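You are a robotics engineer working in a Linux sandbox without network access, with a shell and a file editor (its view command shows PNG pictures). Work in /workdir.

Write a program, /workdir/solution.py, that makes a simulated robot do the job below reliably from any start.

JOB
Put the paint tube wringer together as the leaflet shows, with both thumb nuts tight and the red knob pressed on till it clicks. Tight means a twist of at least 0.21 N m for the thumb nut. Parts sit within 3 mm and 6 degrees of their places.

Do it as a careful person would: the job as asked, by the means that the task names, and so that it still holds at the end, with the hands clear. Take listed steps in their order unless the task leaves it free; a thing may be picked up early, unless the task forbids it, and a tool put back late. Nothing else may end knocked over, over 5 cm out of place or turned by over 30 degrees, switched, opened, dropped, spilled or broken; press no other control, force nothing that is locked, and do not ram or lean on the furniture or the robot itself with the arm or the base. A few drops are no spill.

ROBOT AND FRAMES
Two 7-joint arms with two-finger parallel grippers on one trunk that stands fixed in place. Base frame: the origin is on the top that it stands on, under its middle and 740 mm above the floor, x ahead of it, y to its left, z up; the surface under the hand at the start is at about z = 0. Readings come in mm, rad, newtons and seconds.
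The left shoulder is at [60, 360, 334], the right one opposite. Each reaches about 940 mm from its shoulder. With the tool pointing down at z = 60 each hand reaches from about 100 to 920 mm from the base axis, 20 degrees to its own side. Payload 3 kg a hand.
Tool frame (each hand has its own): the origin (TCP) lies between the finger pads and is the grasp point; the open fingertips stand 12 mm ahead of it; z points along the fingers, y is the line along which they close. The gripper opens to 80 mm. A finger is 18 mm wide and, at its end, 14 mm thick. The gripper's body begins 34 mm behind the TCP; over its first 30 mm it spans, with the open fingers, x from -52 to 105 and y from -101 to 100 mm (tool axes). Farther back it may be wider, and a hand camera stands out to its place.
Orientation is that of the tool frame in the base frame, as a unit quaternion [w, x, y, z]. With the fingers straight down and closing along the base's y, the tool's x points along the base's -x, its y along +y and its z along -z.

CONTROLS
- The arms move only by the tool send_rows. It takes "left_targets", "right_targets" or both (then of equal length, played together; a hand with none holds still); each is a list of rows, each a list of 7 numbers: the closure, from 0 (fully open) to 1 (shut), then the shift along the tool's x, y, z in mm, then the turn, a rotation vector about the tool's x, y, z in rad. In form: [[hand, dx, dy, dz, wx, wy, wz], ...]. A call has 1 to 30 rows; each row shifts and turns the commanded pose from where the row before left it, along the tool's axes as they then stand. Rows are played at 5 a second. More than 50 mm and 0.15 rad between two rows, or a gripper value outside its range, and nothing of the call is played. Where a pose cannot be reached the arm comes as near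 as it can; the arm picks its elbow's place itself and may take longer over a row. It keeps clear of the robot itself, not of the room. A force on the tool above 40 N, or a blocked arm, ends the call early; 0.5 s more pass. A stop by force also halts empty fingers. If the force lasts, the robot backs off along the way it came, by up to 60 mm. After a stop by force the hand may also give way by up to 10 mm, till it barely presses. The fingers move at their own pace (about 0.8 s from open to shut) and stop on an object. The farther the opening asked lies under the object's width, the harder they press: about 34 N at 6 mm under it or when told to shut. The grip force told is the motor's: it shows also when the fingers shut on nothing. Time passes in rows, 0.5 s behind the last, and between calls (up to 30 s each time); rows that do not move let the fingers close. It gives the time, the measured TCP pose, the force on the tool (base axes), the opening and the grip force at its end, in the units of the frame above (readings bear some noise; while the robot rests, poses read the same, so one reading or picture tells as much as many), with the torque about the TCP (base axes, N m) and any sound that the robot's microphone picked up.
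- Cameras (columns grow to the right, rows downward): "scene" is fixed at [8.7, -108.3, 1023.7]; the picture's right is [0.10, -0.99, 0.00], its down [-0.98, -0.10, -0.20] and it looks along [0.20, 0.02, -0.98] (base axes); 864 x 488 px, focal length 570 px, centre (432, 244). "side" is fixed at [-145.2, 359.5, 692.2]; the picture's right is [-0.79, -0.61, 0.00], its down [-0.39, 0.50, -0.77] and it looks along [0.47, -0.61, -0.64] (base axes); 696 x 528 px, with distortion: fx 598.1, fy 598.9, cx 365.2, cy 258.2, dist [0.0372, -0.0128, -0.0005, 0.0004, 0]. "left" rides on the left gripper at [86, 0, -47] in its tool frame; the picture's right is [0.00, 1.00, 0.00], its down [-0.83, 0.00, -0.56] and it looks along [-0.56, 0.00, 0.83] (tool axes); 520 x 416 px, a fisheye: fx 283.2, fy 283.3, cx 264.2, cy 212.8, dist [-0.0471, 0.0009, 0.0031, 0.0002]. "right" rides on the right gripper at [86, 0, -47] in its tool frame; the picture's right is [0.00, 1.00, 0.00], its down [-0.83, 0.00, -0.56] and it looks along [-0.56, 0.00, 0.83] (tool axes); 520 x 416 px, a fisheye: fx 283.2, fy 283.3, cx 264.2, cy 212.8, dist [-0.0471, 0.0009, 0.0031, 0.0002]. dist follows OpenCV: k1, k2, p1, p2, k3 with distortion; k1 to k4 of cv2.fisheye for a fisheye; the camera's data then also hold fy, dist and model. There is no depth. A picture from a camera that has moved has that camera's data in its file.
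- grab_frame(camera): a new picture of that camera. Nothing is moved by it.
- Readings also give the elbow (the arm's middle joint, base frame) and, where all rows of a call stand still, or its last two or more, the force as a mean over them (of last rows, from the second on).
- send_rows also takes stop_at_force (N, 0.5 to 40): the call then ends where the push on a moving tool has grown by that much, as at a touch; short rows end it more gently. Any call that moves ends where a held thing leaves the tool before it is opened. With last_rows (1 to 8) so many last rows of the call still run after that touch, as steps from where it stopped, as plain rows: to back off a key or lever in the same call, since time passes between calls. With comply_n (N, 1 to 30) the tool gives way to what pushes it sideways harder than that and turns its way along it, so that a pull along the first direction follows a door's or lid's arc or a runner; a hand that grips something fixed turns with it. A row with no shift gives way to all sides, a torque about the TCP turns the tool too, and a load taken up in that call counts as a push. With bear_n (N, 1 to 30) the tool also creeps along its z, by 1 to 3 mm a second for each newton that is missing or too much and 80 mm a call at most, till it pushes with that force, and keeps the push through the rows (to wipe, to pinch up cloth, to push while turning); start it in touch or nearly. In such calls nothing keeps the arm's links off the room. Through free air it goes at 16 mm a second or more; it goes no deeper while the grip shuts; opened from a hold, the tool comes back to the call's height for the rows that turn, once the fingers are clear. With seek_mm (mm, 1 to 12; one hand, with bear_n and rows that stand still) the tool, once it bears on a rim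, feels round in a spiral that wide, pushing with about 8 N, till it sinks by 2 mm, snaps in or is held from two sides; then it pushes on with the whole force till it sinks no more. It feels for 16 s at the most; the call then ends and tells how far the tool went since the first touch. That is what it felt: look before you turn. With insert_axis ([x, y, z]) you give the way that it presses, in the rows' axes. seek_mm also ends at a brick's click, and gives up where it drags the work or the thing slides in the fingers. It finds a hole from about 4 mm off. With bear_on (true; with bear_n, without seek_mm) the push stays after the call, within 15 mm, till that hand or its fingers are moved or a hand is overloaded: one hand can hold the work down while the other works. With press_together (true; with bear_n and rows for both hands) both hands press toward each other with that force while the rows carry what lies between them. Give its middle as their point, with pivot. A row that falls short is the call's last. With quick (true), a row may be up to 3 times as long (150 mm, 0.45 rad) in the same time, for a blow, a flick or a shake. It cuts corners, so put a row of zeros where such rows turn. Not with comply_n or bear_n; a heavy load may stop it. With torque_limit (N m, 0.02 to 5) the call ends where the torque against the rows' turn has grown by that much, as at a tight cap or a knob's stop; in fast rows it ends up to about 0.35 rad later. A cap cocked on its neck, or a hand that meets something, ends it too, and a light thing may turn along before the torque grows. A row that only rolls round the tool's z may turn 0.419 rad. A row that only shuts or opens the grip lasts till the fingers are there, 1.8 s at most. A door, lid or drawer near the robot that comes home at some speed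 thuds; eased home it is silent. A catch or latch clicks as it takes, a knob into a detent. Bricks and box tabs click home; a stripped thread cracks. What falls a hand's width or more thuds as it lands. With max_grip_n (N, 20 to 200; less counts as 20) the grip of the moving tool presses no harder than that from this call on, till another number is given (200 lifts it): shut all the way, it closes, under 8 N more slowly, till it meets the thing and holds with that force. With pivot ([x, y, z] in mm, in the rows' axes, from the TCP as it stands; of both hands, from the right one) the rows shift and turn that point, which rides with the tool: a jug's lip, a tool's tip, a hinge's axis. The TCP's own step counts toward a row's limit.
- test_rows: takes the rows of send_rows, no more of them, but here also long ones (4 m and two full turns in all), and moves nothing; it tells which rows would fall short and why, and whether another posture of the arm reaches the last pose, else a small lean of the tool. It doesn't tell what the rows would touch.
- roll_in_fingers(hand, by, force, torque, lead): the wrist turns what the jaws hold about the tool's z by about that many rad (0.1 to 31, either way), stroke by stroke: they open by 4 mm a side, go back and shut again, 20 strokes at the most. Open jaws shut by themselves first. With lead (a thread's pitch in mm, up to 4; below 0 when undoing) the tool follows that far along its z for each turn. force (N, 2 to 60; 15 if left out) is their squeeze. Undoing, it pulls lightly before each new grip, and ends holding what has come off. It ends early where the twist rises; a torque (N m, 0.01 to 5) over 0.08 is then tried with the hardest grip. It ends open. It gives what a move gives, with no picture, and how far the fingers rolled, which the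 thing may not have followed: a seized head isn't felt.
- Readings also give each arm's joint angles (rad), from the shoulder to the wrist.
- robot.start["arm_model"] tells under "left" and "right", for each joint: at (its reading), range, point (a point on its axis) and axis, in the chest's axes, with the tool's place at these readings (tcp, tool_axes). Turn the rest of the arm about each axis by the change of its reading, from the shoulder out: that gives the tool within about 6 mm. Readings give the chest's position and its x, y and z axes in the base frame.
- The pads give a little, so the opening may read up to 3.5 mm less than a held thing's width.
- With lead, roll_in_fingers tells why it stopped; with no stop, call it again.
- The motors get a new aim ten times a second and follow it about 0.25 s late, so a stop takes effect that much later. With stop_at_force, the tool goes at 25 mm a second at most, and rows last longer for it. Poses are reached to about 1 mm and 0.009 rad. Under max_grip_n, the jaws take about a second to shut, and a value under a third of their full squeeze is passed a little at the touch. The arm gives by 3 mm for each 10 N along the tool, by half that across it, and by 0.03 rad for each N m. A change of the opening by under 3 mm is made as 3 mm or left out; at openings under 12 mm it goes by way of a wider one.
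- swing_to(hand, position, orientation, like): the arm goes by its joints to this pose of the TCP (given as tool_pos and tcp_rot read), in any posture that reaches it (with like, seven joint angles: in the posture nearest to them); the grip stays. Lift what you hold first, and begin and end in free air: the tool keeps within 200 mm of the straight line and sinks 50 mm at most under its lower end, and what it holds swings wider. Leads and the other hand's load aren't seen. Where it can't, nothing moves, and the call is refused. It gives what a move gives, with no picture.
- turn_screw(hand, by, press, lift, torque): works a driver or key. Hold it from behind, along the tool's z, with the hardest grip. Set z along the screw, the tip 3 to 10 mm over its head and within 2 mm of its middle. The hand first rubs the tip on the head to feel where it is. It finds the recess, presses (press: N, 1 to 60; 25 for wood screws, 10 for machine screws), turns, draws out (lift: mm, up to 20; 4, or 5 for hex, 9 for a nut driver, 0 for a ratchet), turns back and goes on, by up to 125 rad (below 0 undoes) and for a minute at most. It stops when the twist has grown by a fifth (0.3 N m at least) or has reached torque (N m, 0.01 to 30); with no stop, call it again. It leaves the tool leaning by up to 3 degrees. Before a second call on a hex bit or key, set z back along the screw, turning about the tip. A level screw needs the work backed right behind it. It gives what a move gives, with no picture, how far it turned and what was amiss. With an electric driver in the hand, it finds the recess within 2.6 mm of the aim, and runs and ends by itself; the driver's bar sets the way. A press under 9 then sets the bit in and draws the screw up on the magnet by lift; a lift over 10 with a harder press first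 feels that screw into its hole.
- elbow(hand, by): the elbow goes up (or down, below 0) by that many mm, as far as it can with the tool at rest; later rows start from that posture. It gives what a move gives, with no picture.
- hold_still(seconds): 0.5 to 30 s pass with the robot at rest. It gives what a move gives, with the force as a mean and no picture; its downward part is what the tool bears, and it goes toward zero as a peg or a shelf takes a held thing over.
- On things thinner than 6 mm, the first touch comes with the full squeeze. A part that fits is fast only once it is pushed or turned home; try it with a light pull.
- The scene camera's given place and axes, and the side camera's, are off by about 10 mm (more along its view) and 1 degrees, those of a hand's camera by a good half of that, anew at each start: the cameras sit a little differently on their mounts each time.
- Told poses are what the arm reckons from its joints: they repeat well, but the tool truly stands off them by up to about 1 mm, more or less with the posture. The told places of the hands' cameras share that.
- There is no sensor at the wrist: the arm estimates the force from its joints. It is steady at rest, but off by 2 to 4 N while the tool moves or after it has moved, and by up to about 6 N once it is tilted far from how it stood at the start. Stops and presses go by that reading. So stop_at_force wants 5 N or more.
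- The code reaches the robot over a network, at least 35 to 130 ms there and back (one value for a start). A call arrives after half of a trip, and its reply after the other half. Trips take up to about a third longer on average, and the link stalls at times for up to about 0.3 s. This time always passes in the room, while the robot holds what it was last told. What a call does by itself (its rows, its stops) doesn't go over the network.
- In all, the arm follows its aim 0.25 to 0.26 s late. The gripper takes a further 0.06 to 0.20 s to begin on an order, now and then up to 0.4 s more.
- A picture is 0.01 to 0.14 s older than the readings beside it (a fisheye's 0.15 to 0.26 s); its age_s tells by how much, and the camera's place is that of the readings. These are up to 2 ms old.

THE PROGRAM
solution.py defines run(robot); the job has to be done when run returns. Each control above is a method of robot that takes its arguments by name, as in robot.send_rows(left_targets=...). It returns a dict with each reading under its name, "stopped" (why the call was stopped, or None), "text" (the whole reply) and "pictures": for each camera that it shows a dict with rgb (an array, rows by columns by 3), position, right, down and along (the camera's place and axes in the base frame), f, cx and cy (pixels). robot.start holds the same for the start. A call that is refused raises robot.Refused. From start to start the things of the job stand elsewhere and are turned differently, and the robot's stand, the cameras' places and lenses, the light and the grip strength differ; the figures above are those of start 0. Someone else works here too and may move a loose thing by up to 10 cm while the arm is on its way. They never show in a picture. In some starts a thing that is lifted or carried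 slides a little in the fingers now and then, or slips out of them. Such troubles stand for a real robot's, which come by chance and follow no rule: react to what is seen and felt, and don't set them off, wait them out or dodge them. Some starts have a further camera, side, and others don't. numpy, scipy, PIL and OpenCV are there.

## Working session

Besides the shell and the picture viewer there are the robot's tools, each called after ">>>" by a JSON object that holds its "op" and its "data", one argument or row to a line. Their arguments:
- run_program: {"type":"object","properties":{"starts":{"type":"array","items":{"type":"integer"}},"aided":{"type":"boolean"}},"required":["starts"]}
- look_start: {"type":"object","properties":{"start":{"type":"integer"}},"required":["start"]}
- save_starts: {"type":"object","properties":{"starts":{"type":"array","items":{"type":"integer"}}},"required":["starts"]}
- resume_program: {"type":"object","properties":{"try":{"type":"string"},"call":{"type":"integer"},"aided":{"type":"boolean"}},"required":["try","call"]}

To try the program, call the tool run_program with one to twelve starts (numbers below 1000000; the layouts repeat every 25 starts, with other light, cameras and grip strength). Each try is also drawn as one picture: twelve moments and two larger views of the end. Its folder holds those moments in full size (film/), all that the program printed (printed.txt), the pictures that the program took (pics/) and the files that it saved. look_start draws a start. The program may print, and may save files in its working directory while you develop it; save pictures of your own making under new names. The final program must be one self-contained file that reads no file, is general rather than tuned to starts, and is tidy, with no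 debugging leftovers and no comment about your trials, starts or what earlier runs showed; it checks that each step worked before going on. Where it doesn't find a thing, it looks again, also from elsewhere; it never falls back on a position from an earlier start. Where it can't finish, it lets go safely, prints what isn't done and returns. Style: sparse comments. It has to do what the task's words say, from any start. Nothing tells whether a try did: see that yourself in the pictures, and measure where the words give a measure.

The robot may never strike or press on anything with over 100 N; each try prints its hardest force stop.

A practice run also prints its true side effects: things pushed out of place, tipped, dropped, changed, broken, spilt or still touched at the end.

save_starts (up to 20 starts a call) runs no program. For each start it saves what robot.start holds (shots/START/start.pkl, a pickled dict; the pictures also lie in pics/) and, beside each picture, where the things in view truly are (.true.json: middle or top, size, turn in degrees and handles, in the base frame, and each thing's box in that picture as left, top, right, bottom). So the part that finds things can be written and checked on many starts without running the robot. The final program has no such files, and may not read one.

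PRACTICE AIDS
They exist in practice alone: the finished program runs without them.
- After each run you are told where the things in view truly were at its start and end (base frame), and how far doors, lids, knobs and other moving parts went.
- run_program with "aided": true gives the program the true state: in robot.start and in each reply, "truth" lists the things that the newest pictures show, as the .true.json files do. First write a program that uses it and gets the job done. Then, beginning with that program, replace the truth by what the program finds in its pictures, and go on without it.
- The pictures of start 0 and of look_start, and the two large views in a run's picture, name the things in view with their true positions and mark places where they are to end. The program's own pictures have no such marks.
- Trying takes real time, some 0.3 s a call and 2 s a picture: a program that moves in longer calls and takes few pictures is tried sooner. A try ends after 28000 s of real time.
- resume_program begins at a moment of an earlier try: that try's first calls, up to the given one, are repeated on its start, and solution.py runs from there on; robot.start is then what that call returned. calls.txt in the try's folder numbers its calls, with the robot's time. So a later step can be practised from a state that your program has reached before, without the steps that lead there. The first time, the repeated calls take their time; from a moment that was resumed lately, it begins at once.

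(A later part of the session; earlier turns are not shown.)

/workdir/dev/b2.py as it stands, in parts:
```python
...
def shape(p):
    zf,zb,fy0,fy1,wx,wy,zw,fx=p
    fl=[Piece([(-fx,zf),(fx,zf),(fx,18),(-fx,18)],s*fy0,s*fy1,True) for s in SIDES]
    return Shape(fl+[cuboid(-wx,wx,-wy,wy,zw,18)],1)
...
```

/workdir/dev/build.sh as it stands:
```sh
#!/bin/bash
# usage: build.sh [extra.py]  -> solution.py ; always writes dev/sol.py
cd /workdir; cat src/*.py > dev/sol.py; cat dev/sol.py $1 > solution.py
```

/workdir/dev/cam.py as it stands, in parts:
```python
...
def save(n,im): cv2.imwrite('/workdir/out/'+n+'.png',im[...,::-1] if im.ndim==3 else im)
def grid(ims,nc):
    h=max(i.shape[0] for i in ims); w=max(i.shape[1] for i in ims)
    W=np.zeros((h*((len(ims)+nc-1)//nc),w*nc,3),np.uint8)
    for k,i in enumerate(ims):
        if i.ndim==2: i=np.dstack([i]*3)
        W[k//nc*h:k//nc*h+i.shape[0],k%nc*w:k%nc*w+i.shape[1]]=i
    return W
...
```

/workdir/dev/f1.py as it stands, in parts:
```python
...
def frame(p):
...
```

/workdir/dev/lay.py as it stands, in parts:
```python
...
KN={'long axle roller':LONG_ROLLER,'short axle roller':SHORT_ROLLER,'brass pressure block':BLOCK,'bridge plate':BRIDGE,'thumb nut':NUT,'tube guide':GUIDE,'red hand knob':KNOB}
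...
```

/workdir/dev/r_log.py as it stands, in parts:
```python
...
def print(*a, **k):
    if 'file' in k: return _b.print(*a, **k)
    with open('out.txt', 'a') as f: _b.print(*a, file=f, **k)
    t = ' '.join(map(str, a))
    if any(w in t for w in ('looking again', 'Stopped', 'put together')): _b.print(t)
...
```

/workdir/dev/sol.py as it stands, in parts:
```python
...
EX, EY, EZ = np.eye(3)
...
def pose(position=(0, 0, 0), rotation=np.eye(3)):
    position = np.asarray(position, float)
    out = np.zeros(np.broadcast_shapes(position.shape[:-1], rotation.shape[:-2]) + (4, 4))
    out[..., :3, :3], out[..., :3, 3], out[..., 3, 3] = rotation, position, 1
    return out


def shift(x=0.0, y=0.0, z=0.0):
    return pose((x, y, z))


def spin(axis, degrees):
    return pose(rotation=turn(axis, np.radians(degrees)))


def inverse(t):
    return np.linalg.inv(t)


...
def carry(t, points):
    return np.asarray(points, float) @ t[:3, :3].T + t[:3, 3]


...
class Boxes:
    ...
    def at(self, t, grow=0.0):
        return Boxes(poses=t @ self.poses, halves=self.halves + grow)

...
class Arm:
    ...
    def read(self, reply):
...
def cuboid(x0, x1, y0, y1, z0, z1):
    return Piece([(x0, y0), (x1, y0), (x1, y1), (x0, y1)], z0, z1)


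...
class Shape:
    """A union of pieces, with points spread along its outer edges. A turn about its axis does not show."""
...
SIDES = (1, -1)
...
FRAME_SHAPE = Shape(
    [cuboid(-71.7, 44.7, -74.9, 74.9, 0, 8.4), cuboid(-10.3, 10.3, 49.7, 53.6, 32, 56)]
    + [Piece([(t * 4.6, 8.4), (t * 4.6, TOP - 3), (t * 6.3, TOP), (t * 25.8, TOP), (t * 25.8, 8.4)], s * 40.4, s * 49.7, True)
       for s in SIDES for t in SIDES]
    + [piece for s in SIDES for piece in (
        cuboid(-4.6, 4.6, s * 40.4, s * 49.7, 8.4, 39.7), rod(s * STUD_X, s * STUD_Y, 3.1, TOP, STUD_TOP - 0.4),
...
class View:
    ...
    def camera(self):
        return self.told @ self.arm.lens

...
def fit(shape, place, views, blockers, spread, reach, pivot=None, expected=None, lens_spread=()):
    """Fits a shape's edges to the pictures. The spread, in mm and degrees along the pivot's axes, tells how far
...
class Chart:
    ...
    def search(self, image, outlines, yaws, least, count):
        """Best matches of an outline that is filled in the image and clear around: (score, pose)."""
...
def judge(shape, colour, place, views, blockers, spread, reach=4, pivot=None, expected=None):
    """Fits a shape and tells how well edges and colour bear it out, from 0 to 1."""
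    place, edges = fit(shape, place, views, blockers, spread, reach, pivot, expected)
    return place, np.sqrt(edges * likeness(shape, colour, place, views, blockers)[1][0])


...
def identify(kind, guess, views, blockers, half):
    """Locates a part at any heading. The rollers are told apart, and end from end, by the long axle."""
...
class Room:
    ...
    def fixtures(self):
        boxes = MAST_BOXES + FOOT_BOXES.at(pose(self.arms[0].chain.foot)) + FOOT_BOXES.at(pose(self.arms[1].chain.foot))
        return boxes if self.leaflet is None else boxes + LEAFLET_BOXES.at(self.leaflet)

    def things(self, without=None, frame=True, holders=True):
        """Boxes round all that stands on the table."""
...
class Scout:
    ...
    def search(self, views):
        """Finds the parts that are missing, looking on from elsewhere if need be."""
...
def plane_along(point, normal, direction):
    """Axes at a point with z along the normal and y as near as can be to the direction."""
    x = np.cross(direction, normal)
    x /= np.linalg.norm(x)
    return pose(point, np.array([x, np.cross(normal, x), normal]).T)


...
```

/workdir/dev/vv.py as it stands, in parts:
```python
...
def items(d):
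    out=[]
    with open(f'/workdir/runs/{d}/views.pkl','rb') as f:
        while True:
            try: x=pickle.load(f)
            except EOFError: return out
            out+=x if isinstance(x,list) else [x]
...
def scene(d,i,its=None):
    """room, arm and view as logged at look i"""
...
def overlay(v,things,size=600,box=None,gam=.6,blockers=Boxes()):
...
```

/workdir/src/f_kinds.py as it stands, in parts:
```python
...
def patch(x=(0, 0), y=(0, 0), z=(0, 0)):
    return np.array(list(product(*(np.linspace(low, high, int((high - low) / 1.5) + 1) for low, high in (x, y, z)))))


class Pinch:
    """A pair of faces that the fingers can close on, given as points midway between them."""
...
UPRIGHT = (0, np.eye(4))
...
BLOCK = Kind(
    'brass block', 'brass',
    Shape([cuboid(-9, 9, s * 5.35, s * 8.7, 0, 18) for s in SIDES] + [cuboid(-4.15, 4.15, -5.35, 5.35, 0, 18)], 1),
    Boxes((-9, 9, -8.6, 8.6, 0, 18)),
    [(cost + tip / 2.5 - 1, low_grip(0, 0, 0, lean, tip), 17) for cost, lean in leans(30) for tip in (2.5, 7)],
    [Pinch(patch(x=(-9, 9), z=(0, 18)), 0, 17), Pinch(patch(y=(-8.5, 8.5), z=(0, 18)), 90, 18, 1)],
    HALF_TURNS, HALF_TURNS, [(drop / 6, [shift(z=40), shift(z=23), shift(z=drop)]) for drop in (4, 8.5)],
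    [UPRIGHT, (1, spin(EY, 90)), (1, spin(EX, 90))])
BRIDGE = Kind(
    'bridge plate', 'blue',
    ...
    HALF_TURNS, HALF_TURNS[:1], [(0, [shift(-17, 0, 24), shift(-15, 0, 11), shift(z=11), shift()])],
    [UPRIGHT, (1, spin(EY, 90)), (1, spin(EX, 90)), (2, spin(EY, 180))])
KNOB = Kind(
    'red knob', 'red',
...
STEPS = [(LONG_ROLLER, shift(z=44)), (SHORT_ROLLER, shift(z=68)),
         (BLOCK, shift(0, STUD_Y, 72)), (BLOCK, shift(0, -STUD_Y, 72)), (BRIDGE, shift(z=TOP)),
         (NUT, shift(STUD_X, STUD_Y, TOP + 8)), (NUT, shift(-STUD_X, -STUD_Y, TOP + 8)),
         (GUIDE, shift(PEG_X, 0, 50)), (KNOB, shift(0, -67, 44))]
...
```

```bash
cd /workdir; cat dev/vv.py dev/z.py dev/zz.py dev/p1.py dev/l.py dev/b2.py; cat runs/028_start12/out.txt | tail -60
```

```text
from lay import *
import cam
def items(d):
    out=[]
    with open(f'/workdir/runs/{d}/views.pkl','rb') as f:
        while True:
            try: x=pickle.load(f)
            except EOFError: return out
            out+=x if isinstance(x,list) else [x]
def load(d,s=None):
    s=int(d.split('start')[1])%25; room=layout(s); out=[]
    for item in items(d):
        pic,r=item[:2]; A,B=room.arms[::1 if len(item)<4 or item[3]=='right' else -1]; A.read(r); B.read(r); out.append(View(pic,A,B))
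    return room,out
KINDS={k.name:k for k in KN.values()}
def scene(d,i,its=None):
    """room, arm and view as logged at look i"""
    pic,r,truth,side,st=(its or items(d))[i]; room=layout(int(d.split('start')[1])%25)
    A,B=room.arms[::1 if side=='right' else -1]; A.read(r); B.read(r); A.lens=st['lens']
    for k in ('frame','leaflet','cradle','chock','span'): setattr(room,k,st[k])
    room.parts=[]
    for n,p,m in st['parts']: room.parts.append(Part(KINDS[n],p)); room.parts[-1].mounted=m
    A.held=None if st['held'] is None else room.parts[st['held']]; A.in_hand=st['in_hand']
    room.truth=[from_truth(t) for t in (truth or []) if t['name'] in KN]
    return room,A,View(pic,A,B)
def overlay(v,things,size=600,box=None,gam=.6,blockers=Boxes()):
    pts=[]
    for shape,place in things:
        idx=shape.facing(carry(inverse(place),v.camera[:3,3])); P=carry(place,shape.points[idx]); pts.append(v.project(P[v.sees(P,blockers)]))
    uv=np.concatenate(pts) if pts else np.zeros((0,2))
    if box is None: lo=np.maximum(pts[0].min(0)-20,0).astype(int); hi=np.minimum(pts[0].max(0)+20,[520,416]).astype(int)
    else: lo,hi=np.array(box[:2]),np.array(box[2:])
    k=size/(hi-lo).max(); im=cv2.resize((255*(v.rgb/255.)**gam).astype(np.uint8)[lo[1]:hi[1],lo[0]:hi[0]],None,fx=k,fy=k,interpolation=cv2.INTER_CUBIC)
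    for a in uv: cv2.circle(im,tuple(np.round(((a-lo+.5)*k-.5)*16).astype(int)),14,(255,0,255),-1,cv2.LINE_AA,4)
    return im
from vv import *
import sys
# z.py TRY kindprefix i j ... : zoom on the part; magenta = logged estimate refitted, cyan = truth
d=sys.argv[1]; its=items(d); ims=[]
for i in sys.argv[3:]:
    i=int(i); room,A,v=scene(d,i,its)
    c=[(k,p) for k,p in room.truth if k.name.startswith(sys.argv[2])]
    k,p=min(c,key=lambda x:np.linalg.norm(x[1][:3,3]-v.tool[:3,3]))
    if A.held and A.held.kind is k: p=v.tool@A.in_hand
    bl=room.fixtures()
    q,s=judge(k.shape,k.colour,p,[v],bl,(2,2,1,.3,.3,2),6)
    im=overlay(v,[(k.shape,q)],480,blockers=bl,gam=.5); cv2.putText(im,f'{i} {s:.2f} {(q-p)[:3,3].round(1)}',(5,20),0,.6,(255,255,0),2); ims.append(im)
cam.save('a',cam.grid(ims,4))
from vv import *
import sys
# zz.py TRY x,y,z half i j ... : raw zoom round a point
d=sys.argv[1]; its=items(d); ims=[]; P=np.array(sys.argv[2].split(','),float); h=float(sys.argv[3])
for i in sys.argv[4:]:
    room,A,v=scene(d,int(i),its); c=v.project(P[None])[0]; r=h*283/np.linalg.norm(v.camera[:3,3]-P)
    im=overlay(v,[],470,np.r_[np.maximum(c-r,0),np.minimum(c+r,[520,416])].astype(int)); cv2.putText(im,i,(5,20),0,.6,(255,255,0),2); ims.append(im)
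cam.save('a',cam.grid(ims,4))
from lay import *
import sys,time
rng=np.random.default_rng(0)
for s in map(int,sys.argv[1:]):
    room=layout(s); room.surveyed=True; R,L=room.arms; park(L); park(R); out=[]; t0=time.time()
    for kind,seat in STEPS:
        parts=[p for p in room.parts if p.kind is kind and not p.mounted]
        g={R:seat_grips(room,R,parts[0],seat)}
        pl=cheapest([m for p in parts for m in direct_picks(room,R,p,p.place,g[R])]); part=pl[0].part if pl else parts[0]
        txt='%.0f'%pl[0].cost if pl else '-'
        if not pl or pl[0].cost>12:
            g[L]=seat_grips(room,L,part,seat); l=direct_picks(room,L,part,part.place,g[L]); txt+=' L%.0f'%l[0].cost if l else ''
            txt+=' S%s/%s'%tuple('%.0f'%min(x[0] for x in g[a]) if g[a] else '-' for a in (R,L))
            for a in (R,L):
                f=shift_picks(room,a,part,kind.rests[0][1],rng)
                if f:
                    pu=put_moves(room,a,part,f[0].rest,f[0].hold,f[0].width,f[0].postures[0])
                    txt+=' %s~%.0f+%s'%(a.side[0],f[0].cost,'%.0f'%pu[0].cost if pu else '-')
        out.append(kind.name.split()[-1][:3]+':'+txt)
        part.place=room.frame@seat; part.mounted=True
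    print(s,' | '.join(out),'%.0fs'%(time.time()-t0),flush=True)
import sys,re
d,a,b=sys.argv[1:4]; L=open(f'/workdir/runs/{d}/log.txt').read().split('\n'); on=False
for l in L:
    m=re.match(r'(\d+) ',l)
    if m: on=int(a)<=int(m[1])<=int(b)
    if not on: continue
    l=re.sub(r'(\.\d{3})\d+',r'\1',l).replace('right_','').replace('left_','L_')
    l=re.sub(r'\| (elbow|joint angles|L_elbow|L_joint angles)[^|]*','',l)
    print(l[:14]+'..'+l[-110:] if m and len(l)>130 else l[:700])
from vv import *
from scipy.optimize import minimize
data=[]
for d,idx,flip in (('028_start0',(28,29,30,39,40,42,43,44),0),('028_start12',(26,27,35,36,52,53,54),1)):
    its=items(d)
    for i in idx:
        room,A,v=scene(d,i,its)
        ts=[t for t in its[i][2] if 'brass' in t['name']]
        if not ts: continue
        t=min(ts,key=lambda t:np.linalg.norm(np.array(t['centre'])-v.tool[:3,3]))
        P=shift(*t['centre'])@spin(EZ,t['yaw']-90)@spin(EY,180*(t['tilt']>150))@shift(z=-9)
        if 20<t['tilt']<150: continue
        data.append((v,P,i,t['tilt']))
def shape(p):
    zf,zb,fy0,fy1,wx,wy,zw,fx=p
    fl=[Piece([(-fx,zf),(fx,zf),(fx,18),(-fx,18)],s*fy0,s*fy1,True) for s in SIDES]
    return Shape(fl+[cuboid(-wx,wx,-wy,wy,zw,18)],1)
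def ev(p,show=False):
    S=shape(p); r=[fit(S,P,[v],Boxes(),(2,2,2,1,1,2),6) for v,P,i,_ in data]
    if show:
        print([(i,t,round(s,2)) for (_,s),(v,P,i,t) in zip(r,data)]); cam.save('a',cam.grid([overlay(v,[(S,q)],400)[::-1,::-1] for (q,s),(v,*_) in zip(r,data)],5))
    return np.mean([s for _,s in r])
p=np.array([3.3,0,5.35,8.7,4.15,5.35,0,9]); best=ev(p)
for k,steps in ((0,(-.8,-.4,.4,.8)),(2,(-.2,.2,.4)),(3,(-.2,.2)),(4,(-.2,.2)),(5,(-.4,-.2)),(6,(.3,.6)),(7,(-.2,.2)),(0,(-.2,.2))):
    p0=p.copy()
    for st in steps:
        q=p0.copy(); q[k]+=st; e=ev(q)
        if e>best: best,p=e,q
    print(k,p,round(best,3))
ev(p,True)
bridge plate [(0.99, 334.0, -564.0)]
tube guide [(0.81, 405.0, -407.0)]
brass block [(0.8, 157.0, -615.0)]
brass block [(0.79, 172.0, -292.0)]
thumb nut [(0.87, 252.0, -807.0)]
thumb nut [(0.87, 216.0, -649.0)]
[step 0 call 58 cpu 52] #12 long roller right direct 9.8 at 133.1
  above: 0.74 [-0.27 -0.62  0.04 -0.    0.   -0.01]
#13   down: 0.81 [ 0.06  2.68  0.62 -0.   -0.   -0.  ]
#14   in hand: 0.48/0.64 [-0.9 -1.1 -0.3] [-0.  -0.4 -0. ]  frame: 0.68 [-1.2 -1.2  0.5]
#15   in hand: 0.69/0.70 [-1.3 -0.8  0. ] [-0.  -0.5 -0.2]  frame: 0.65 [-1.  -1.2  0.2]
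  in: False [-0.2  1.4  0.6] [3.5 3.3 0.6]
#16   seated: 0.76 1 [-0.3 -1.  -1.4] 1.2
[step 1 call 94 cpu 56] #17 short roller right direct 3.9 at 188.0
  above: 0.65 [-2.46 -0.1  -0.35  0.   -0.   -0.01]
#18   down: 0.65 [-0.21  0.39  0.85 -0.   -0.    0.  ]
#19   in hand: 0.50/0.57 [ 0.2 -0.2 -1.1] [ 0.  -1.   0.3]  frame: 0.71 [-0.6 -0.3  0.4]
#20   in hand: 0.50/0.51 [ 0.3 -0.  -1.3] [ 0.  -0.9  0.1]  frame: 0.69 [-0.7  0.   0.7]
  in: True [-0.6  0.6  1. ] [-0.7 -0.1  1.7]
#21   seated: 0.74 1 [-0.6 -1.1  1. ] 1.6
[step 2 call 130 cpu 59] #22 brass block right direct 5.5 at 235.9
  above: 0.00 [-15.59  -3.16   0.     0.    -0.    -0.16]
the brass block is not where it was; looking again
[recover call 139] #23 #24 #25 brass block [(0.82, 96.0, -565.0)]
#26 brass block right direct 6.9 at 271.1
  above: 0.91 [-1.92 -0.05 -0.02  0.   -0.   -0.  ]
#27   down: 0.89 [-0.66  0.24  0.68 -0.   -0.    0.  ]
< thud @174>   the right arm was stopped: stopped (right hand): the held thing left the tool; the commanded pose is now the measured one
the brass block slipped out of the fingers; looking again
[recover call 174] #28 #29 #30 brass block [(0.76, 315.0, -675.0), (0.74, 317.0, -668.0), (0.68, 316.0, -676.0)]
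#31 #32   examined [0.68, 0.69, 0.56]
#33 brass block right shift 28.4 at 350.0
  above: 0.67 [ 0.13  1.38 -3.05  0.1  -0.    0.  ]
#34 brass block right shift 27.9 at 361.6
  above: 0.64 [ 0.23 -0.98 -0.93 -0.04 -0.   -0.  ]
#35   down: 0.56 [0.28 0.71 2.09 0.05 0.   0.01]
#36   in hand: 0.61/0.57 [-0.2 -0.4 -0.6] [-0.6 -1.2  0.5]  put down [-0.3  0.2 -0.9] [ 325. -698.    0.]
#37   lies: 0.58 [-3.06  0.22 -0.03  0.    0.   -0.  ]
the brass block does not lie as it was put down; looking again
[recover call 234] #38 #39 #40 brass block [(0.76, 317.0, -701.0), (0.74, 334.0, -692.0), (0.65, 326.0, -697.0)]
#41 #42   examined [0.7, 0.81, 0.72]
#43 brass block right shift 27.9 at 440.0
  above: 0.74 [-0.35 -1.22 -1.17 -0.01  0.    0.  ]
#44   down: 0.87 [-0.14  0.43 -3.4   0.03 -0.   -0.  ]
R #45   in hand: 0.74/0.78 [ 0.3 -1.1 -0.2] [0.3 2.  0.9]  put down [-0.6  0.1 -2.4] [ 325. -698.    0.]
#46   lies: 0.63 [ 4.1  -0.04 -0.08 -0.   -0.    0.01]
the brass block does not lie as it was put down; looking again
[recover call 280] #47 #48 #49 brass block [(0.78, 323.0, -701.0), (0.72, 332.0, -697.0), (0.67, 316.0, -706.0)]
#50 #51   examined [0.75, 0.72, 0.59]
#52 brass block right direct 5.0 at 512.2
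  above: 0.91 [ 0.74 -0.22 -0.05  0.   -0.   -0.01]
#53   down: 0.79 [ 0.49  0.56 -0.2   0.   -0.    0.02]
#54   in hand: 0.65/0.67 [-1.7 -0.9  0.6] [ 0.  -1.1 -0. ]  frame: 0.68 [-0.5  0.4  0.6]
#55   in hand: 0.62/0.66 [-1.6 -1.   0.6] [ 0.2 -1.3 -0.7]  frame: 0.69 [-0.5  0.4  1. ]
  in: False [-1.5  0.4  0. ] [-3.6 -2.2  1.9]
#56   seated: 0.72 1 [-0.2 -0.1  3.2] 0.2
#57 #58 #59   seated: 0.77 4 [ 0.2 -1.1 -0.5] 1.2
[step 3 call 351 cpu 111] no hand can get at the brass block; looking again
[recover call 352] #60 #61 #62 no hand can get at the brass block; looking again
Stopped, since too many recoveries (dev). Not done: brass block, bridge plate, thumb nut, thumb nut, tube guide, red knob
```

```bash
cd /workdir; cat dev/lay.py; cd dev; python3 - <<'E'
from vv import *
its=items('028_start12')
for i in (27,31,33,35,37,41,43,44,46,50,52,53,56,59):
    for t in its[i][2]:
        if 'brass' in t['name'] and t['centre'][1]<-400 or ('brass' in t['name'] and t['centre'][2]>50): print(i,{k:v for k,v in t.items() if k not in('box',)})
E
```

```text
import json,glob,pickle,types
from sol import *
np.set_printoptions(precision=2,suppress=True,linewidth=200)
FR={0:(300,-150),1:(305,-355),2:(294,-246),3:(274,-264),4:(295,-343),5:(296.4,-249.5),6:(302,-372),7:(300,-176),8:(293,-245),9:(296,-360),10:(304,-240),11:(282,-406),12:(293,-351),13:(286,-266),14:(296,-246),15:(300,-359),16:(300,-349),17:(305,-360),18:(300,-230),19:(286,-330),20:(273,-247),21:(247,-405),22:(269,-145),23:(308,-354),24:(290,-384)}
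KN={'long axle roller':LONG_ROLLER,'short axle roller':SHORT_ROLLER,'brass pressure block':BLOCK,'bridge plate':BRIDGE,'thumb nut':NUT,'tube guide':GUIDE,'red hand knob':KNOB}
def from_truth(t):
    k=KN[t['name']]; x,y,z=t['centre']
    if 'roller' in k.name: return k,shift(x,y,z)@spin(EZ,t['yaw'])@shift(y=9.5 if k is LONG_ROLLER else 0)
    if k is KNOB: return k,shift(x,y,z)@spin(EZ,t['yaw']-90)@shift(y=-1)
    return k,shift(x,y,z-t['size'][2]/2)@spin(EZ,t['yaw']-90)
def things(s):
    th={}
    for f in glob.glob(f'/workdir/shots/{s%25}/pics/*.true.json'):
        for t in json.load(open(f))['things']: th[(t['name'],tuple(t['centre']))]=t
    return list(th.values())
def layout(s):
    d=pickle.load(open(f'/workdir/shots/{s}/start.pkl','rb')); rb=types.SimpleNamespace(start=d)
    arms=[Arm(rb,'right'),Arm(rb,'left')]; room=Room(arms)
    room.frame=shift(FR[s][0]+13.5,FR[s][1]); room.span=(-80,740,-780 if s in(0,7,22) else -880 if FR[s][1]>-300 else -980,200)
    room.leaflet=shift(480,-330); room.surveyed=True
    for t in things(s):
        if t['name'] in KN:
            k,p=from_truth(t); room.parts.append(Part(k,p))
            if k is KNOB: room.chock=p
            if k is SHORT_ROLLER: room.cradle=p@shift(28)
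        elif t['name']=='wringer leaflet': room.leaflet=shift(*t['centre'][:2])@spin(EZ,t['yaw']+90)@shift(-96)
    return room
def park(arm):
    T=shift(400,250,400)@HAND_DOWN if arm.side=='left' else shift(330,-600,330)@spin(EZ,-40)@HAND_DOWN
    q=arm.chain.postures(T); arm.q=q[np.argmin(np.abs(q[:,2])+np.abs(q[:,4]))]; arm.tool=T
27 {'name': 'brass pressure block', 'centre': [98.0, -566.0, 9.0], 'size': [17.0, 18.0, 18.0], 'yaw': -58.0, 'tilt': 0, 'foot_top_z': [0.0, 18.0]}
31 {'name': 'brass pressure block', 'centre': [318.0, -669.0, 9.0], 'size': [17.0, 18.0, 18.0], 'yaw': 159.0, 'tilt': 180, 'foot_top_z': [0.0, 18.0]}
33 {'name': 'brass pressure block', 'centre': [318.0, -669.0, 9.0], 'size': [17.0, 18.0, 18.0], 'yaw': 159.0, 'tilt': 180, 'foot_top_z': [0.0, 18.0]}
35 {'name': 'brass pressure block', 'centre': [318.0, -669.0, 9.0], 'size': [17.0, 18.0, 18.0], 'yaw': 159.0, 'tilt': 180, 'foot_top_z': [0.0, 18.0]}
37 {'name': 'brass pressure block', 'centre': [325.0, -696.0, 9.0], 'size': [17.0, 18.0, 18.0], 'yaw': 120.0, 'tilt': 90, 'foot_top_z': [0.0, 18.0]}
41 {'name': 'brass pressure block', 'centre': [325.0, -696.0, 9.0], 'size': [17.0, 18.0, 18.0], 'yaw': 120.0, 'tilt': 90, 'foot_top_z': [0.0, 18.0]}
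43 {'name': 'brass pressure block', 'centre': [325.0, -696.0, 9.0], 'size': [17.0, 18.0, 18.0], 'yaw': 120.0, 'tilt': 90, 'foot_top_z': [0.0, 18.0]}
44 {'name': 'brass pressure block', 'centre': [325.0, -696.0, 9.0], 'size': [17.0, 18.0, 18.0], 'yaw': 120.0, 'tilt': 90, 'foot_top_z': [0.0, 18.0]}
56 {'name': 'brass pressure block', 'centre': [310.0, -305.0, 84.0], 'size': [17.0, 18.0, 18.0], 'yaw': -90.0, 'tilt': 179, 'foot_top_z': [74.0, 93.0]}
59 {'name': 'brass pressure block', 'centre': [310.0, -305.0, 84.0], 'size': [17.0, 18.0, 18.0], 'yaw': -90.0, 'tilt': 179, 'foot_top_z': [74.0, 93.0]}
```

```bash
cd /workdir; python3 - <<'E'
import re
p='src/f_kinds.py'; s=open(p).read()
s=s.replace("""    Shape([cuboid(-9, 9, s * 5.35, s * 8.7, 0, 18) for s in SIDES] + [cuboid(-4.15, 4.15, -5.35, 5.35, 0, 18)], 1),
""","""    Shape([cuboid(-8.9, 8.9, s * 5.35, s * 8.7, 4.1, 18) for s in SIDES] + [cuboid(-4, 4, -5.35, 5.35, 0, 18)], 1),
""")
s=s.replace("[Pinch(patch(x=(-9, 9), z=(0, 18)), 0, 17), Pinch(patch(y=(-8.5, 8.5), z=(0, 18)), 90, 18, 1)]","[Pinch(patch(x=(-9, 9), z=(4, 18)), 0, 17), Pinch(patch(y=(-8.5, 8.5), z=(4, 18)), 90, 18, 1)]")
s=s.replace("[UPRIGHT, (1, spin(EY, 90)), (1, spin(EX, 90))])\nBRIDGE","[UPRIGHT, (1, spin(EY, 90)), (1, spin(EX, 90)), (2, spin(EY, 180))])\nBRIDGE")
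open(p,'w').write(s)
E
dev/build.sh; cd dev; cat > e1.py <<'E'
from vv import *
its=items('028_start12'); ims=[]
for idx,P in (((31,32),(318,-669,9)),((33,),(318,-669,9)),((41,42),(325,-696,9)),((43,),(325,-696,9)),((50,51),(329,-698,9)),((52,),(329,-698,9)),((26,),(98,-566,9))):
    vs=[scene('028_start12',i,its) for i in idx]; room=vs[0][0]; views=[v for _,_,v in vs]
    res=[identify(BLOCK,shift(*(np.array(P)-carry(rest,BLOCK.shape.middle))[:2])@rest,views,room.fixtures(),13) for _,rest in BLOCK.rests]
    print(idx,[round(float(s),2) for _,s in res],[round(np.linalg.norm(v.camera[:3,3]-P)) for v in views])
    p=max(res,key=lambda r:r[1])[0]
    ims+=[overlay(v,[(BLOCK.shape,p)],380) for v in views]
cam.save('a',cam.grid(ims,5))
E
python3 e1.py
```

```text
(31, 32) [0.71, 0.66, 0.59, 0.8] [176, 178]
(33,) [0.71, 0.74, 0.66, 0.85] [143]
(41, 42) [0.65, 0.8, 0.7, 0.58] [178, 176]
(43,) [0.83, 0.85, 0.65, 0.78] [136]
(50, 51) [0.7, 0.65, 0.57, 0.84] [180, 177]
(52,) [0.86, 0.82, 0.7, 0.88] [175]
(26,) [0.93, 0.84, 0.7, 0.84] [172]
```

View /workdir/out/a.png

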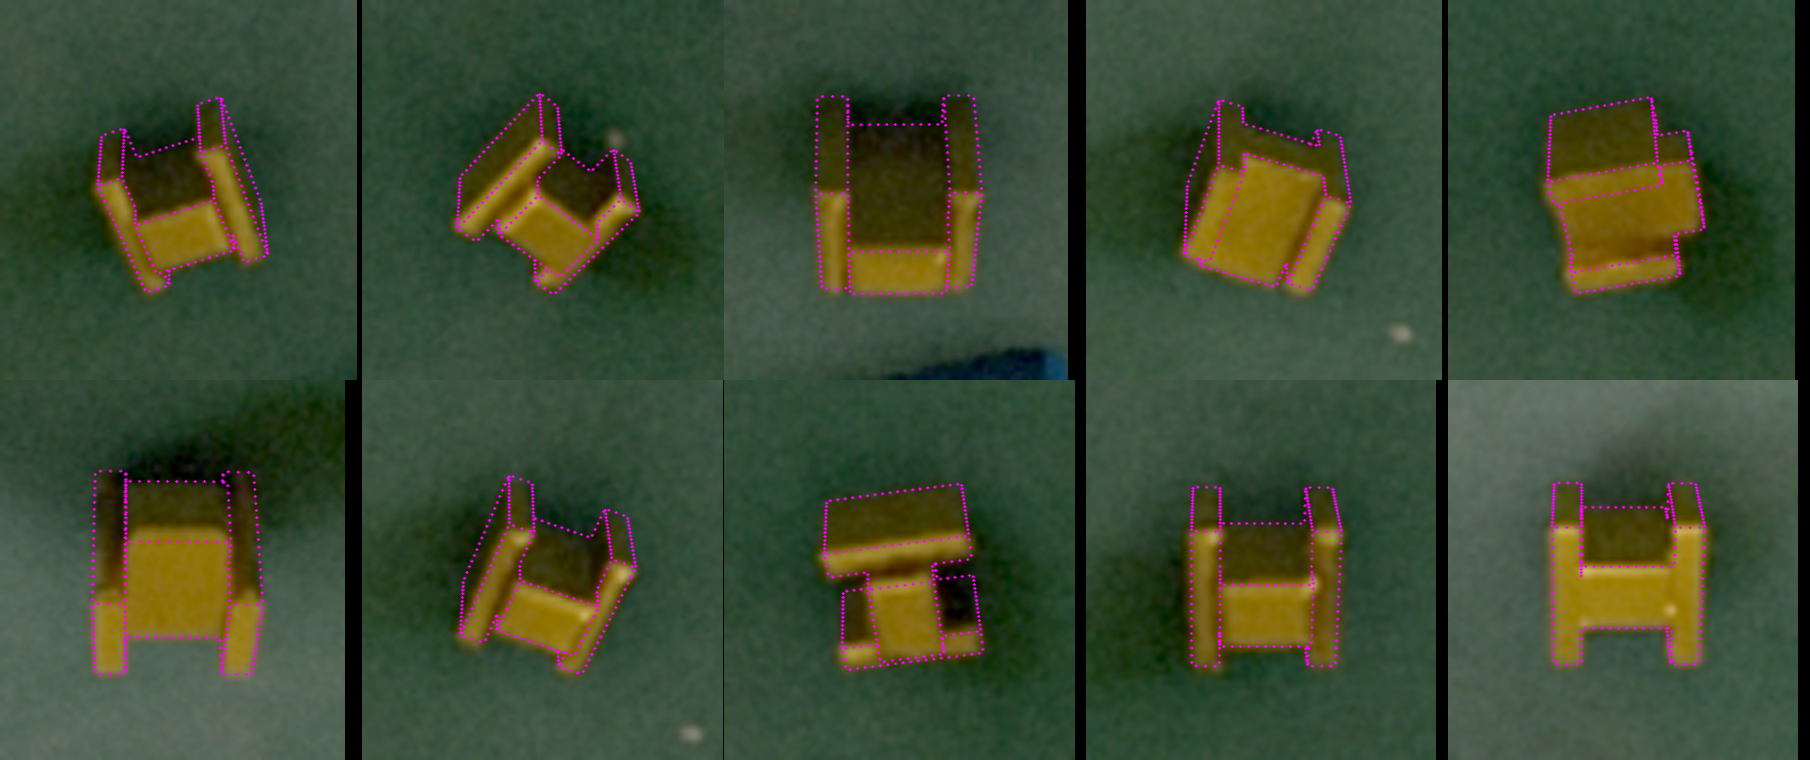

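```bash
cd /workdir; cat runs/028_start0/out.txt | tail -75
```

```text
#38 brass block right shift 15.1 at 412.8
  above: 0.84 [-0.02  0.3   0.17  0.    0.   -0.01]
#39   down: 0.82 [ 0.22  0.71  1.28 -0.   -0.   -0.  ]
#40   in hand: 0.84/0.88 [ 0.9  0.1 -0.1] [0.1 0.1 0. ]  put down [ 0.6 -0.5  0.8] [ 375. -323.    0.]
#41   lies: 0.80 [ 0.63  0.21  0.54  0.   -0.    0.01]
#42 brass block right direct 4.7 at 456.7
  above: 0.87 [ 0.93 -0.75  0.14 -0.   -0.   -0.01]
#43   down: 0.88 [-0.34  0.32  1.19  0.   -0.01  0.01]
#44   in hand: 0.84/0.84 [-0.3 -0.4 -0.1] [ 0.2 -1.3  0.6]  frame: 0.73 [0.3 0.3 0.9]
#45   in hand: 0.80/0.79 [-0.1 -0.5  0.3] [0.3 0.2 1. ]  frame: 0.76 [ 0.3 -0.   0.8]
  in: False [0.  0.1 0.5] [5.1 0.1 1.3]
#46   seated: 0.90 1 [ 0.1  0.7 -0.1] 1.8
[step 4 call 331 cpu 91] #47 bridge plate right direct 2.9 at 499.2
  above: 0.96 [-0.22 -0.27  0.3  -0.   -0.    0.  ]
#48   down: 0.72 [-0.01  0.44  0.42  0.   -0.   -0.  ]
#49   in hand: 0.84/0.85 [ 0.1 -0.9 -0.4] [-0.2 -0.1 -0.1]  frame: 0.77 [ 0.4 -0.3  0. ]
#50   in hand: 0.85/0.87 [ 0.2 -0.8 -0.3] [-0.2  0.  -0.1]  frame: 0.78 [ 0.2 -0.2  0.3]
  in: False [ 0.7 -0.8  0.1] [-0.2  0.1  5.7]
#51   seated: 0.87 1 [ 0.7 -0.6  0.3] 0.1
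[step 5 call 372 cpu 93] #52 thumb nut right direct 3.5 at 548.5
  above: 0.48 [-6.14 -0.33 -0.02  0.   -0.    0.  ]
the thumb nut is not where it was; looking again
[recover call 381] #53 #54 #55 thumb nut [(0.87, 419.0, -491.0)]
#56 thumb nut right direct 3.5 at 569.6
  above: 0.66 [ 0.32  0.2   0.21  0.   -0.   -0.  ]
#57   down: 0.54 [-0.25 -0.38  0.81  0.    0.    0.  ]
#58   in hand: 0.49/0.51 [-1.5 -0.1  0.5] [-0.3 -0.4  0. ]  frame: 0.72 [-0.2 -0.4  0.2]
#59   in hand: 0.53/0.53 [-2.1 -0.2  0.9] [-0.4 -0.7  0. ]  frame: 0.71 [-0.2 -0.6 -0.2]
  touch: [-0.2 -0.3 11.6] [1.5 1.1 2.7]
  seek: [ 1.6 -1.4  6.1] stopped in row 10 (right hand): it sank and bears again, or is held from two sides; the commanded pose is now the measured one
  roll: {'by': 31, 'lead': 1.0, 'torque': 0.25} 117.3 15.882 None
  roll: {'by': 31, 'lead': 1.0, 'torque': 0.25} 115.3 15.708 None
  roll: {'by': 31, 'lead': 1.0, 'torque': 0.25} 114.1 6.458 the twist at the wrist rose to the torque asked for
  roll: {'by': 1.2, 'force': 60, 'torque': 0.42} 114.1 0.017 the twist at the wrist rose to the torque asked for
#60   seated: 0.67 1 [0.3 0.2 0.5] 1.9
[step 6 call 430 cpu 96] #61 thumb nut right shift 14.6 at 803.5
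  above: 0.63 [ 1.43 -0.6   0.22  0.    0.    0.  ]
#62   down: 0.52 [-1.57 -0.    1.05  0.    0.    0.  ]
#63   in hand: 0.43/0.49 [-0.2 -0.3 -0. ] [-0.8 -1.4  0.2]  put down [-0.2 -0.3  1.6] [ 375. -323.    0.]
#64   lies: 0.69 [ 1.65  0.17  0.15  0.   -0.    0.  ]
#65 thumb nut right direct 8.6 at 853.3
  above: 0.70 [-0.63  0.23 -0.11 -0.    0.    0.  ]
#66   down: 0.56 [ 1.92 -0.04  0.2   0.   -0.   -0.  ]
#67   in hand: 0.57/0.57 [-0.   0.4 -0.2] [ 0.2 -0.5  0. ]  frame: 0.70 [0.2 0.2 0.1]
#68   in hand: 0.52/0.52 [-0.3  0.6 -0. ] [ 0.2 -0.7  0. ]  frame: 0.73 [0.1 0.3 0.1]
  touch: [-0.1 -0.2 11.4] [ 1.6 -1.3  0.8]
  seek: [-2.6 -0.4  5.2] stopped in row 10 (right hand): it sank and bears again, or is held from two sides; the commanded pose is now the measured one
  roll: {'by': 31, 'lead': 1.0, 'torque': 0.25} 116.8 8.866 None
  roll: {'by': 31, 'lead': 1.0, 'torque': 0.25} 114.9 15.359 None
  roll: {'by': 31, 'lead': 1.0, 'torque': 0.25} 112.8 13.526 the twist at the wrist rose to the torque asked for
  roll: {'by': 1.2, 'force': 60, 'torque': 0.42} 112.9 1.204 None
  roll: {'by': 1.2, 'force': 60, 'torque': 0.33} 112.8 0.192 the twist at the wrist rose to the torque asked for
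#69   seated: 0.63 1 [ 0.2  0.6 -0.1] 1.2
[step 7 call 497 cpu 112] #70 tube guide right direct 4.9 at 1121.5
  above: 0.90 [-1.01  0.38  0.81  0.   -0.    0.  ]
#71   down: 0.72 [-0.11 -0.05  0.24  0.   -0.   -0.  ]
#72   in hand: 0.70/0.70 [-0.3  0.1 -0.1] [-0.  -0.5 -0. ]  frame: 0.64 [0.4 0.2 0.7]
#73   in hand: 0.74/0.73 [-0.3 -0.2 -0.1] [ 0.  -0.3  0. ]  frame: 0.67 [ 0.3 -0.1  0.9]
  in: False [-0.4 -0.3 -0.3] [ 0.9 -1.2  7.2]
#74   seated: 0.75 1 [ 0.2 -0.2  0.7] 0.8
[step 8 call 537 cpu 116] #75 red knob right shift 14.6 at 1179.3
  above: 0.86 [-0.01 -0.05  0.07  0.   -0.   -0.  ]
#76   down: 0.76 [ 1.14 -0.39  0.2  -0.   -0.    0.  ]
#77   in hand: 0.86/0.85 [-2.3 -0.5  0.8] [ 0.3 -0.   0.6]  put down [ 0.5 -0.2  1.4] [375.  52.  23.]
#78   lies: 0.83 [ 2.66 -0.18  0.7   0.   -0.    0.  ]
#79 red knob right direct 1.7 at 1218.9
  above: 0.69 [ 1.48 -0.97  0.11 -0.    0.    0.02]
#80   down: 0.65 [-0.25  0.82  2.2   0.    0.   -0.01]
#81   in hand: 0.67/0.66 [ 0.6 -0.3 -0.4] [ 0.2 -0.9 -0.4]  frame: 0.76 [-0.1  0.  -0.1]
#82   frame: 0.00 [ 0.  0. -0.]
  touch: [-0.1 -2.2  1.1] [ 1.8 -1.   1.5]
< snap @606>   press: [0.7 0.  2.9] [ 1.5 -3.3 -1.2] True heard: snap | stopped in row 10 (right hand): it sank and bears again, or is held from two sides; the commanded pose is now the measured one
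#83   seated: 0.64 1 [-0.1 -1.8  1.2] 9.2
  seated: 0.64 1 [-0.1 -1.8  1.2] 9.2
The wringer is put together.
```

```bash
cd /workdir/dev; ls ../runs/*/views.pkl; cat > e2.py <<'E'
from vv import *
import sys
def picks(d):
    its=items(d); out=[]
    for i in range(2,len(its)-1):
        st=[x[4] for x in its[i-2:i+2]]
        if st[2]['held'] is not None and st[1]['held'] is None and st[3]['held'] is not None: out.append(i-2)
    return its,out
def tc(its,i,kind,near):
    c=[np.array(t['centre']) for t in its[i][2] or [] if KN.get(t['name']) is kind]
    return min(c,key=lambda p:np.linalg.norm(p-near)) if c else np.full(3,np.nan)
if __name__=='__main__':
  for d in sys.argv[1:]:
    its,ps=picks(d)
    for h in ps:
        (r0,A0,v0),(r1,A1,v1),(r2,A2,v2),(r3,A3,v3)=[scene(d,h+k,its) for k in range(4)]
        kind=A2.held.kind; idx=its[h+2][4]['held']; part=r1.parts[idx]; v0.arm=v1.arm
        bl=r1.things(part,holders=False); P=part.place; mid=lambda T:carry(T,kind.shape.middle)
        T0=np.array([310,round(r3.frame[1,3]/50)*50,0])
        a,_=judge(kind.shape,kind.colour,P,[v1],bl,(1.5,1.5,1.5,.3,.3,2),6)
        b,_=fit(kind.shape,P,[v0,v1],bl,(2,2,1.5,.3,.3,2),6)
        b2,_=judge(kind.shape,kind.colour,b,[v1],bl,(.5,.5,.5,.3,.3,1),3)
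        out=[]
        for est in (a,b2):
            ih=inverse(v1.tool)@est
            pv=plane_along(carry(v3.tool,(0,0,5)),v3.tool[:3,1],-EZ)
            pl,s=judge(kind.shape,kind.colour,v3.tool@ih,[v3],r3.things(),(.7,1,1,.6,.6,1),4,pv)
            seat=min((s_ for k,s_ in STEPS if k is kind),key=lambda s_:np.linalg.norm((r3.frame@s_-pl)[:3,3]))
            fr,sh=fit(FRAME_SHAPE,r3.frame,[v3],r3.things(frame=False)+kind.boxes.at(pl,1.5),(1.5,1.5,1.5,.2,.2,.4),4,r3.frame@seat)
            ferr=(fr@seat)[:3,3]-(T0+seat[:3,3]); t=tc(its,h+3,kind,mid(pl))
            out+=[(mid(v3.tool@ih)-t-ferr)@v3.tool[:3,:3],(mid(pl)-t-ferr)@v3.tool[:3,:3]]
        t=tc(its,h+1,kind,mid(a))
        print(d[-3:],h,kind.name[:6].ljust(6),'pick',*[((mid(x)-t)@v1.tool[:3,:3]).round(1) for x in (P,a,b,b2)],'| ferr',(ferr@v3.tool[:3,:3]).round(1),'| rel',*[o.round(1) for o in out])
E
python3 e2.py 028_start0 028_start12
```

```text
../runs/008_start21/views.pkl
../runs/008_start7/views.pkl
../runs/009_start2/views.pkl
../runs/010_start2/views.pkl
../runs/011_start2/views.pkl
../runs/015_start2/views.pkl
../runs/016_start2/views.pkl
../runs/017_start2/views.pkl
../runs/019_start20/views.pkl
../runs/020_start20/views.pkl
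../runs/023_start20/views.pkl
../runs/024_start20/views.pkl
../runs/025_start20/views.pkl
../runs/027_start0/views.pkl
../runs/027_start1/views.pkl
../runs/027_start10/views.pkl
../runs/027_start11/views.pkl
../runs/027_start12/views.pkl
../runs/027_start13/views.pkl
../runs/027_start3/views.pkl
../runs/027_start4/views.pkl
../runs/027_start6/views.pkl
../runs/027_start7/views.pkl
../runs/027_start8/views.pkl
../runs/027_start9/views.pkl
../runs/028_start0/views.pkl
../runs/028_start12/views.pkl
rt0 14 long r pick [-0.7 -0.8  0.1] [-0.4 -0.2 -1.2] [-0.2 -0.5 -0.9] [-0.3 -0.2 -1.2] | ferr [-0.3 -0.1 -1.4] | rel [-0.5  0.3 -0.2] [ 0.2 -0.4 -0.4] [-0.3  0.3 -0.2] [ 0.3 -0.4 -0.4]
rt0 23 short  pick [ 0.2 -0.5 -0.5] [ 0.2 -0.4 -1.6] [ 0.4 -0.5 -1.4] [ 0.3 -0.4 -1.7] | ferr [-0.1  0.3 -1.2] | rel [ 1.   0.4 -1.2] [ 0.8  0.2 -0.5] [ 1.1  0.4 -1.3] [ 0.9  0.1 -0.5]
rt0 28 brass  pick [-0.3 -1.  -0.3] [-1.2 -0.8 -1.5] [ 0.  -1.  -1.9] [-0.3 -0.9 -2.1] | ferr [-0.1 -0.2 -1.1] | rel [-3.   0.5 -1.2] [-2.7  0.4 -0.8] [-2.   0.4 -1.7] [-1.8  0.2 -1.3]
rt0 42 brass  pick [-0.4 -0.5 -0.8] [-0.  -0.2 -1.6] [ 0.4 -0.4 -1.7] [ 0.4 -0.2 -1.9] | ferr [ 0.2 -0.2 -1.5] | rel [-0.9 -0.5 -1.7] [-0.5 -0.2 -0.4] [-0.5 -0.5 -1.9] [-0.2 -0.3 -0.6]
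rt0 47 bridge pick [ 0.4  0.1 -0.7] [-0.1  0.2 -1. ] [ 0.2  0.2 -0.9] [-0.   0.2 -1. ] | ferr [-0.2 -0.1 -0.9] | rel [-1.2 -0.3 -1.3] [-1.5 -0.   0.3] [-1.1 -0.3 -1.3] [-1.3  0.1  0.2]
rt0 56 thumb  pick [-0.2  0.6  0.3] [-0.5  0.3 -0.3] [-0.   0.5 -0.4] [-0.1  0.3 -0.5] | ferr [-0.3 -0.6 -0.4] | rel [-1.3 -0.4 -0.2] [-1.5 -0.3  0.2] [-0.9 -0.4 -0.4] [-1.2 -0.3  0.1]
rt0 65 thumb  pick [-0.  -0.3  0.5] [-0.9 -0.3 -0.2] [ 0.1 -0.3 -0.3] [-0.1 -0.4 -0.6] | ferr [ 0.3 -0.4 -0.9] | rel [-2.5  0.7 -0.9] [-2.4  0.9  0.3] [-1.7  0.7 -1.3] [-1.7  0.9 -0. ]
rt0 70 tube g pick [ 0.7  0.4 -1.1] [-0.   0.3 -1.2] [ 0.8  0.3 -1.3] [ 0.7  0.3 -1.3] | ferr [-0.5 -0.3 -1.3] | rel [ 1.6 -0.4  0. ] [ 1.1 -0.6 -0.1] [ 2.4 -0.4 -0.1] [ 1.5 -0.6 -0.2]
rt0 79 red kn pick [-1.2  0.1  0.1] [-0.  -0.1 -1.3] [-0.  -0.1 -1.2] [ 0.1 -0.1 -1.3] | ferr [ 0.2  0.  -0.7] | rel [ 1.6  0.1 -3.1] [ 1.6  0.6 -1. ] [ 1.6  0.1 -3.1] [ 1.3  0.9 -1. ]
t12 12 long r pick [-0.8 -1.1  0.2] [ 1.8 -1.  -0.8] [ 0.2 -1.  -0.4] [ 0.7 -1.  -0.4] | ferr [-0.5 -1.   0. ] | rel [ 5.9  1.  -1. ] [ 4.7  0.3 -1.5] [ 4.8  1.  -0.6] [ 3.   0.2 -1.4]
t12 17 short  pick [0.7 0.3 0. ] [ 0.3  0.5 -0.8] [ 0.5  0.4 -0.3] [ 0.3  0.5 -0.7] | ferr [-0.4  0.8 -0.4] | rel [ 0.2  1.1 -0.8] [ 0.5  0.5 -1.8] [ 0.2  1.1 -0.6] [ 0.5  0.6 -1.8]
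t12 52 brass  pick [nan nan nan] [nan nan nan] [nan nan nan] [nan nan nan] | ferr [-0.4 -0.8 -0.9] | rel [-1.1  1.2  0.6] [-1.1 -0.   0.6] [-1.1  1.2  0.6] [-1.1 -0.   0.6]
```

```bash
cd /workdir/dev; python3 - <<'E'
s=open('e2.py').read()
s=s.replace("if __name__","""import re
def closing(d,call):
    L=open(f'/workdir/runs/{d}/log.txt').read(); m=re.search(r'\\n%d send_rows.*\\n(.*)'%(call+1),L)[1]
    g=lambda k:json.loads(re.search(k+r': (\\[.*?\\])',m)[1]); w,x,y,z=g('right_tcp_rot')
    return pose(g('right_tool_pos'),Rotation.from_quat([x,y,z,w]).as_matrix())
if __name__""").replace("ih=inverse(v1.tool)@est","ih=inverse(closing(d,its[h+1][4]['call']))@est")
open('e2.py','w').write(s)
E
python3 e2.py 028_start0 028_start12
```

```text
rt0 14 long r pick [-0.7 -0.8  0.1] [-0.4 -0.2 -1.2] [-0.2 -0.5 -0.9] [-0.3 -0.2 -1.2] | ferr [-0.3 -0.1 -1.4] | rel [-0.2 -0.7 -0.2] [ 0.3 -0.5 -0.4] [-0.  -0.7 -0.1] [ 0.3 -0.5 -0.4]
rt0 23 short  pick [ 0.2 -0.5 -0.5] [ 0.2 -0.4 -1.6] [ 0.4 -0.5 -1.4] [ 0.3 -0.4 -1.7] | ferr [-0.1  0.3 -1.2] | rel [-0.   0.  -0.2] [ 0.4  0.2 -0.3] [ 0.1  0.  -0.2] [ 0.5  0.2 -0.3]
rt0 28 brass  pick [-0.3 -1.  -0.3] [-1.2 -0.8 -1.5] [ 0.  -1.  -1.9] [-0.3 -0.9 -2.1] | ferr [-0.1 -0.1 -1.1] | rel [-1.1  0.2 -0.3] [-0.9  0.1 -0.1] [-0.1  0.1 -0.9] [-0.1 -0.  -0.6]
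rt0 42 brass  pick [-0.4 -0.5 -0.8] [-0.  -0.2 -1.6] [ 0.4 -0.4 -1.7] [ 0.4 -0.2 -1.9] | ferr [ 0.2 -0.2 -1.5] | rel [-1.1  0.1 -0.1] [-1.  -0.2  0.1] [-0.7  0.1 -0.3] [-0.7 -0.3 -0.2]
rt0 47 bridge pick [ 0.4  0.1 -0.7] [-0.1  0.2 -1. ] [ 0.2  0.2 -0.9] [-0.   0.2 -1. ] | ferr [-0.2 -0.1 -0.9] | rel [-0.3  0.9  0.2] [-0.1  0.1 -0. ] [-0.2  0.9  0.2] [-0.1  0.1 -0.1]
rt0 56 thumb  pick [-0.2  0.6  0.3] [-0.5  0.3 -0.3] [-0.   0.5 -0.4] [-0.1  0.3 -0.5] | ferr [-0.3 -0.6 -0.4] | rel [-1.3  0.1  0.2] [-1.6 -0.3  0.2] [-0.9  0.1 -0. ] [-1.3 -0.2  0.1]
rt0 65 thumb  pick [-0.  -0.3  0.5] [-0.9 -0.3 -0.2] [ 0.1 -0.3 -0.3] [-0.1 -0.4 -0.6] | ferr [ 0.3 -0.4 -0.9] | rel [-1.7  0.2  0.2] [-2.   0.9  0.1] [-0.9  0.2 -0.2] [-1.4  0.9 -0.2]
rt0 70 tube g pick [ 0.7  0.4 -1.1] [-0.   0.3 -1.2] [ 0.8  0.3 -1.3] [ 0.7  0.3 -1.3] | ferr [-0.5 -0.3 -1.3] | rel [ 0.8 -0.4  0.4] [ 0.8 -0.6  0.1] [ 1.5 -0.3  0.3] [ 1.1 -0.6 -0. ]
rt0 79 red kn pick [-1.2  0.1  0.1] [-0.  -0.1 -1.3] [-0.  -0.1 -1.2] [ 0.1 -0.1 -1.3] | ferr [ 0.2  0.  -0.7] | rel [-0.3  0.2 -1.4] [-0.4  0.3 -0.2] [-0.3  0.2 -1.4] [-0.1  0.8 -0.4]
t12 12 long r pick [-0.8 -1.1  0.2] [ 1.8 -1.  -0.8] [ 0.2 -1.  -0.4] [ 0.7 -1.  -0.4] | ferr [-0.5 -1.   0. ] | rel [ 3.1  1.1 -0.6] [ 2.3  0.3 -1. ] [ 2.1  1.2 -0.2] [ 1.7  0.3 -0.7]
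t12 17 short  pick [0.7 0.3 0. ] [ 0.3  0.5 -0.8] [ 0.5  0.4 -0.3] [ 0.3  0.5 -0.7] | ferr [-0.4  0.8 -0.4] | rel [-0.5  0.7 -0.2] [-0.5  0.7 -1.1] [-0.5  0.7 -0. ] [-0.5  0.7 -1.1]
t12 52 brass  pick [nan nan nan] [nan nan nan] [nan nan nan] [nan nan nan] | ferr [-0.4 -0.8 -0.9] | rel [-1.1  1.1  0.6] [-1.1 -0.1  0.7] [-1.   1.1  0.6] [-1.1 -0.1  0.6]
```

```bash
cd /workdir/dev; python3 z.py 028_start0 thumb 56 57 58 59 61 62 66 68; python3 - <<'E'
from vv import *
its=items('028_start0')
print([t for t in its[57][2] if 'nut' in t['name']])
E
```

```text
[{'name': 'thumb nut', 'centre': [376.0, -203.0, 8.0], 'size': [29.0, 29.0, 15.0], 'yaw': 109.0, 'tilt': 0, 'foot_top_z': [0.0, 15.0]}, {'name': 'thumb nut', 'centre': [419.0, -491.0, 8.0], 'size': [29.0, 29.0, 15.0], 'yaw': -48.0, 'tilt': 0, 'foot_top_z': [0.0, 15.0]}]
```

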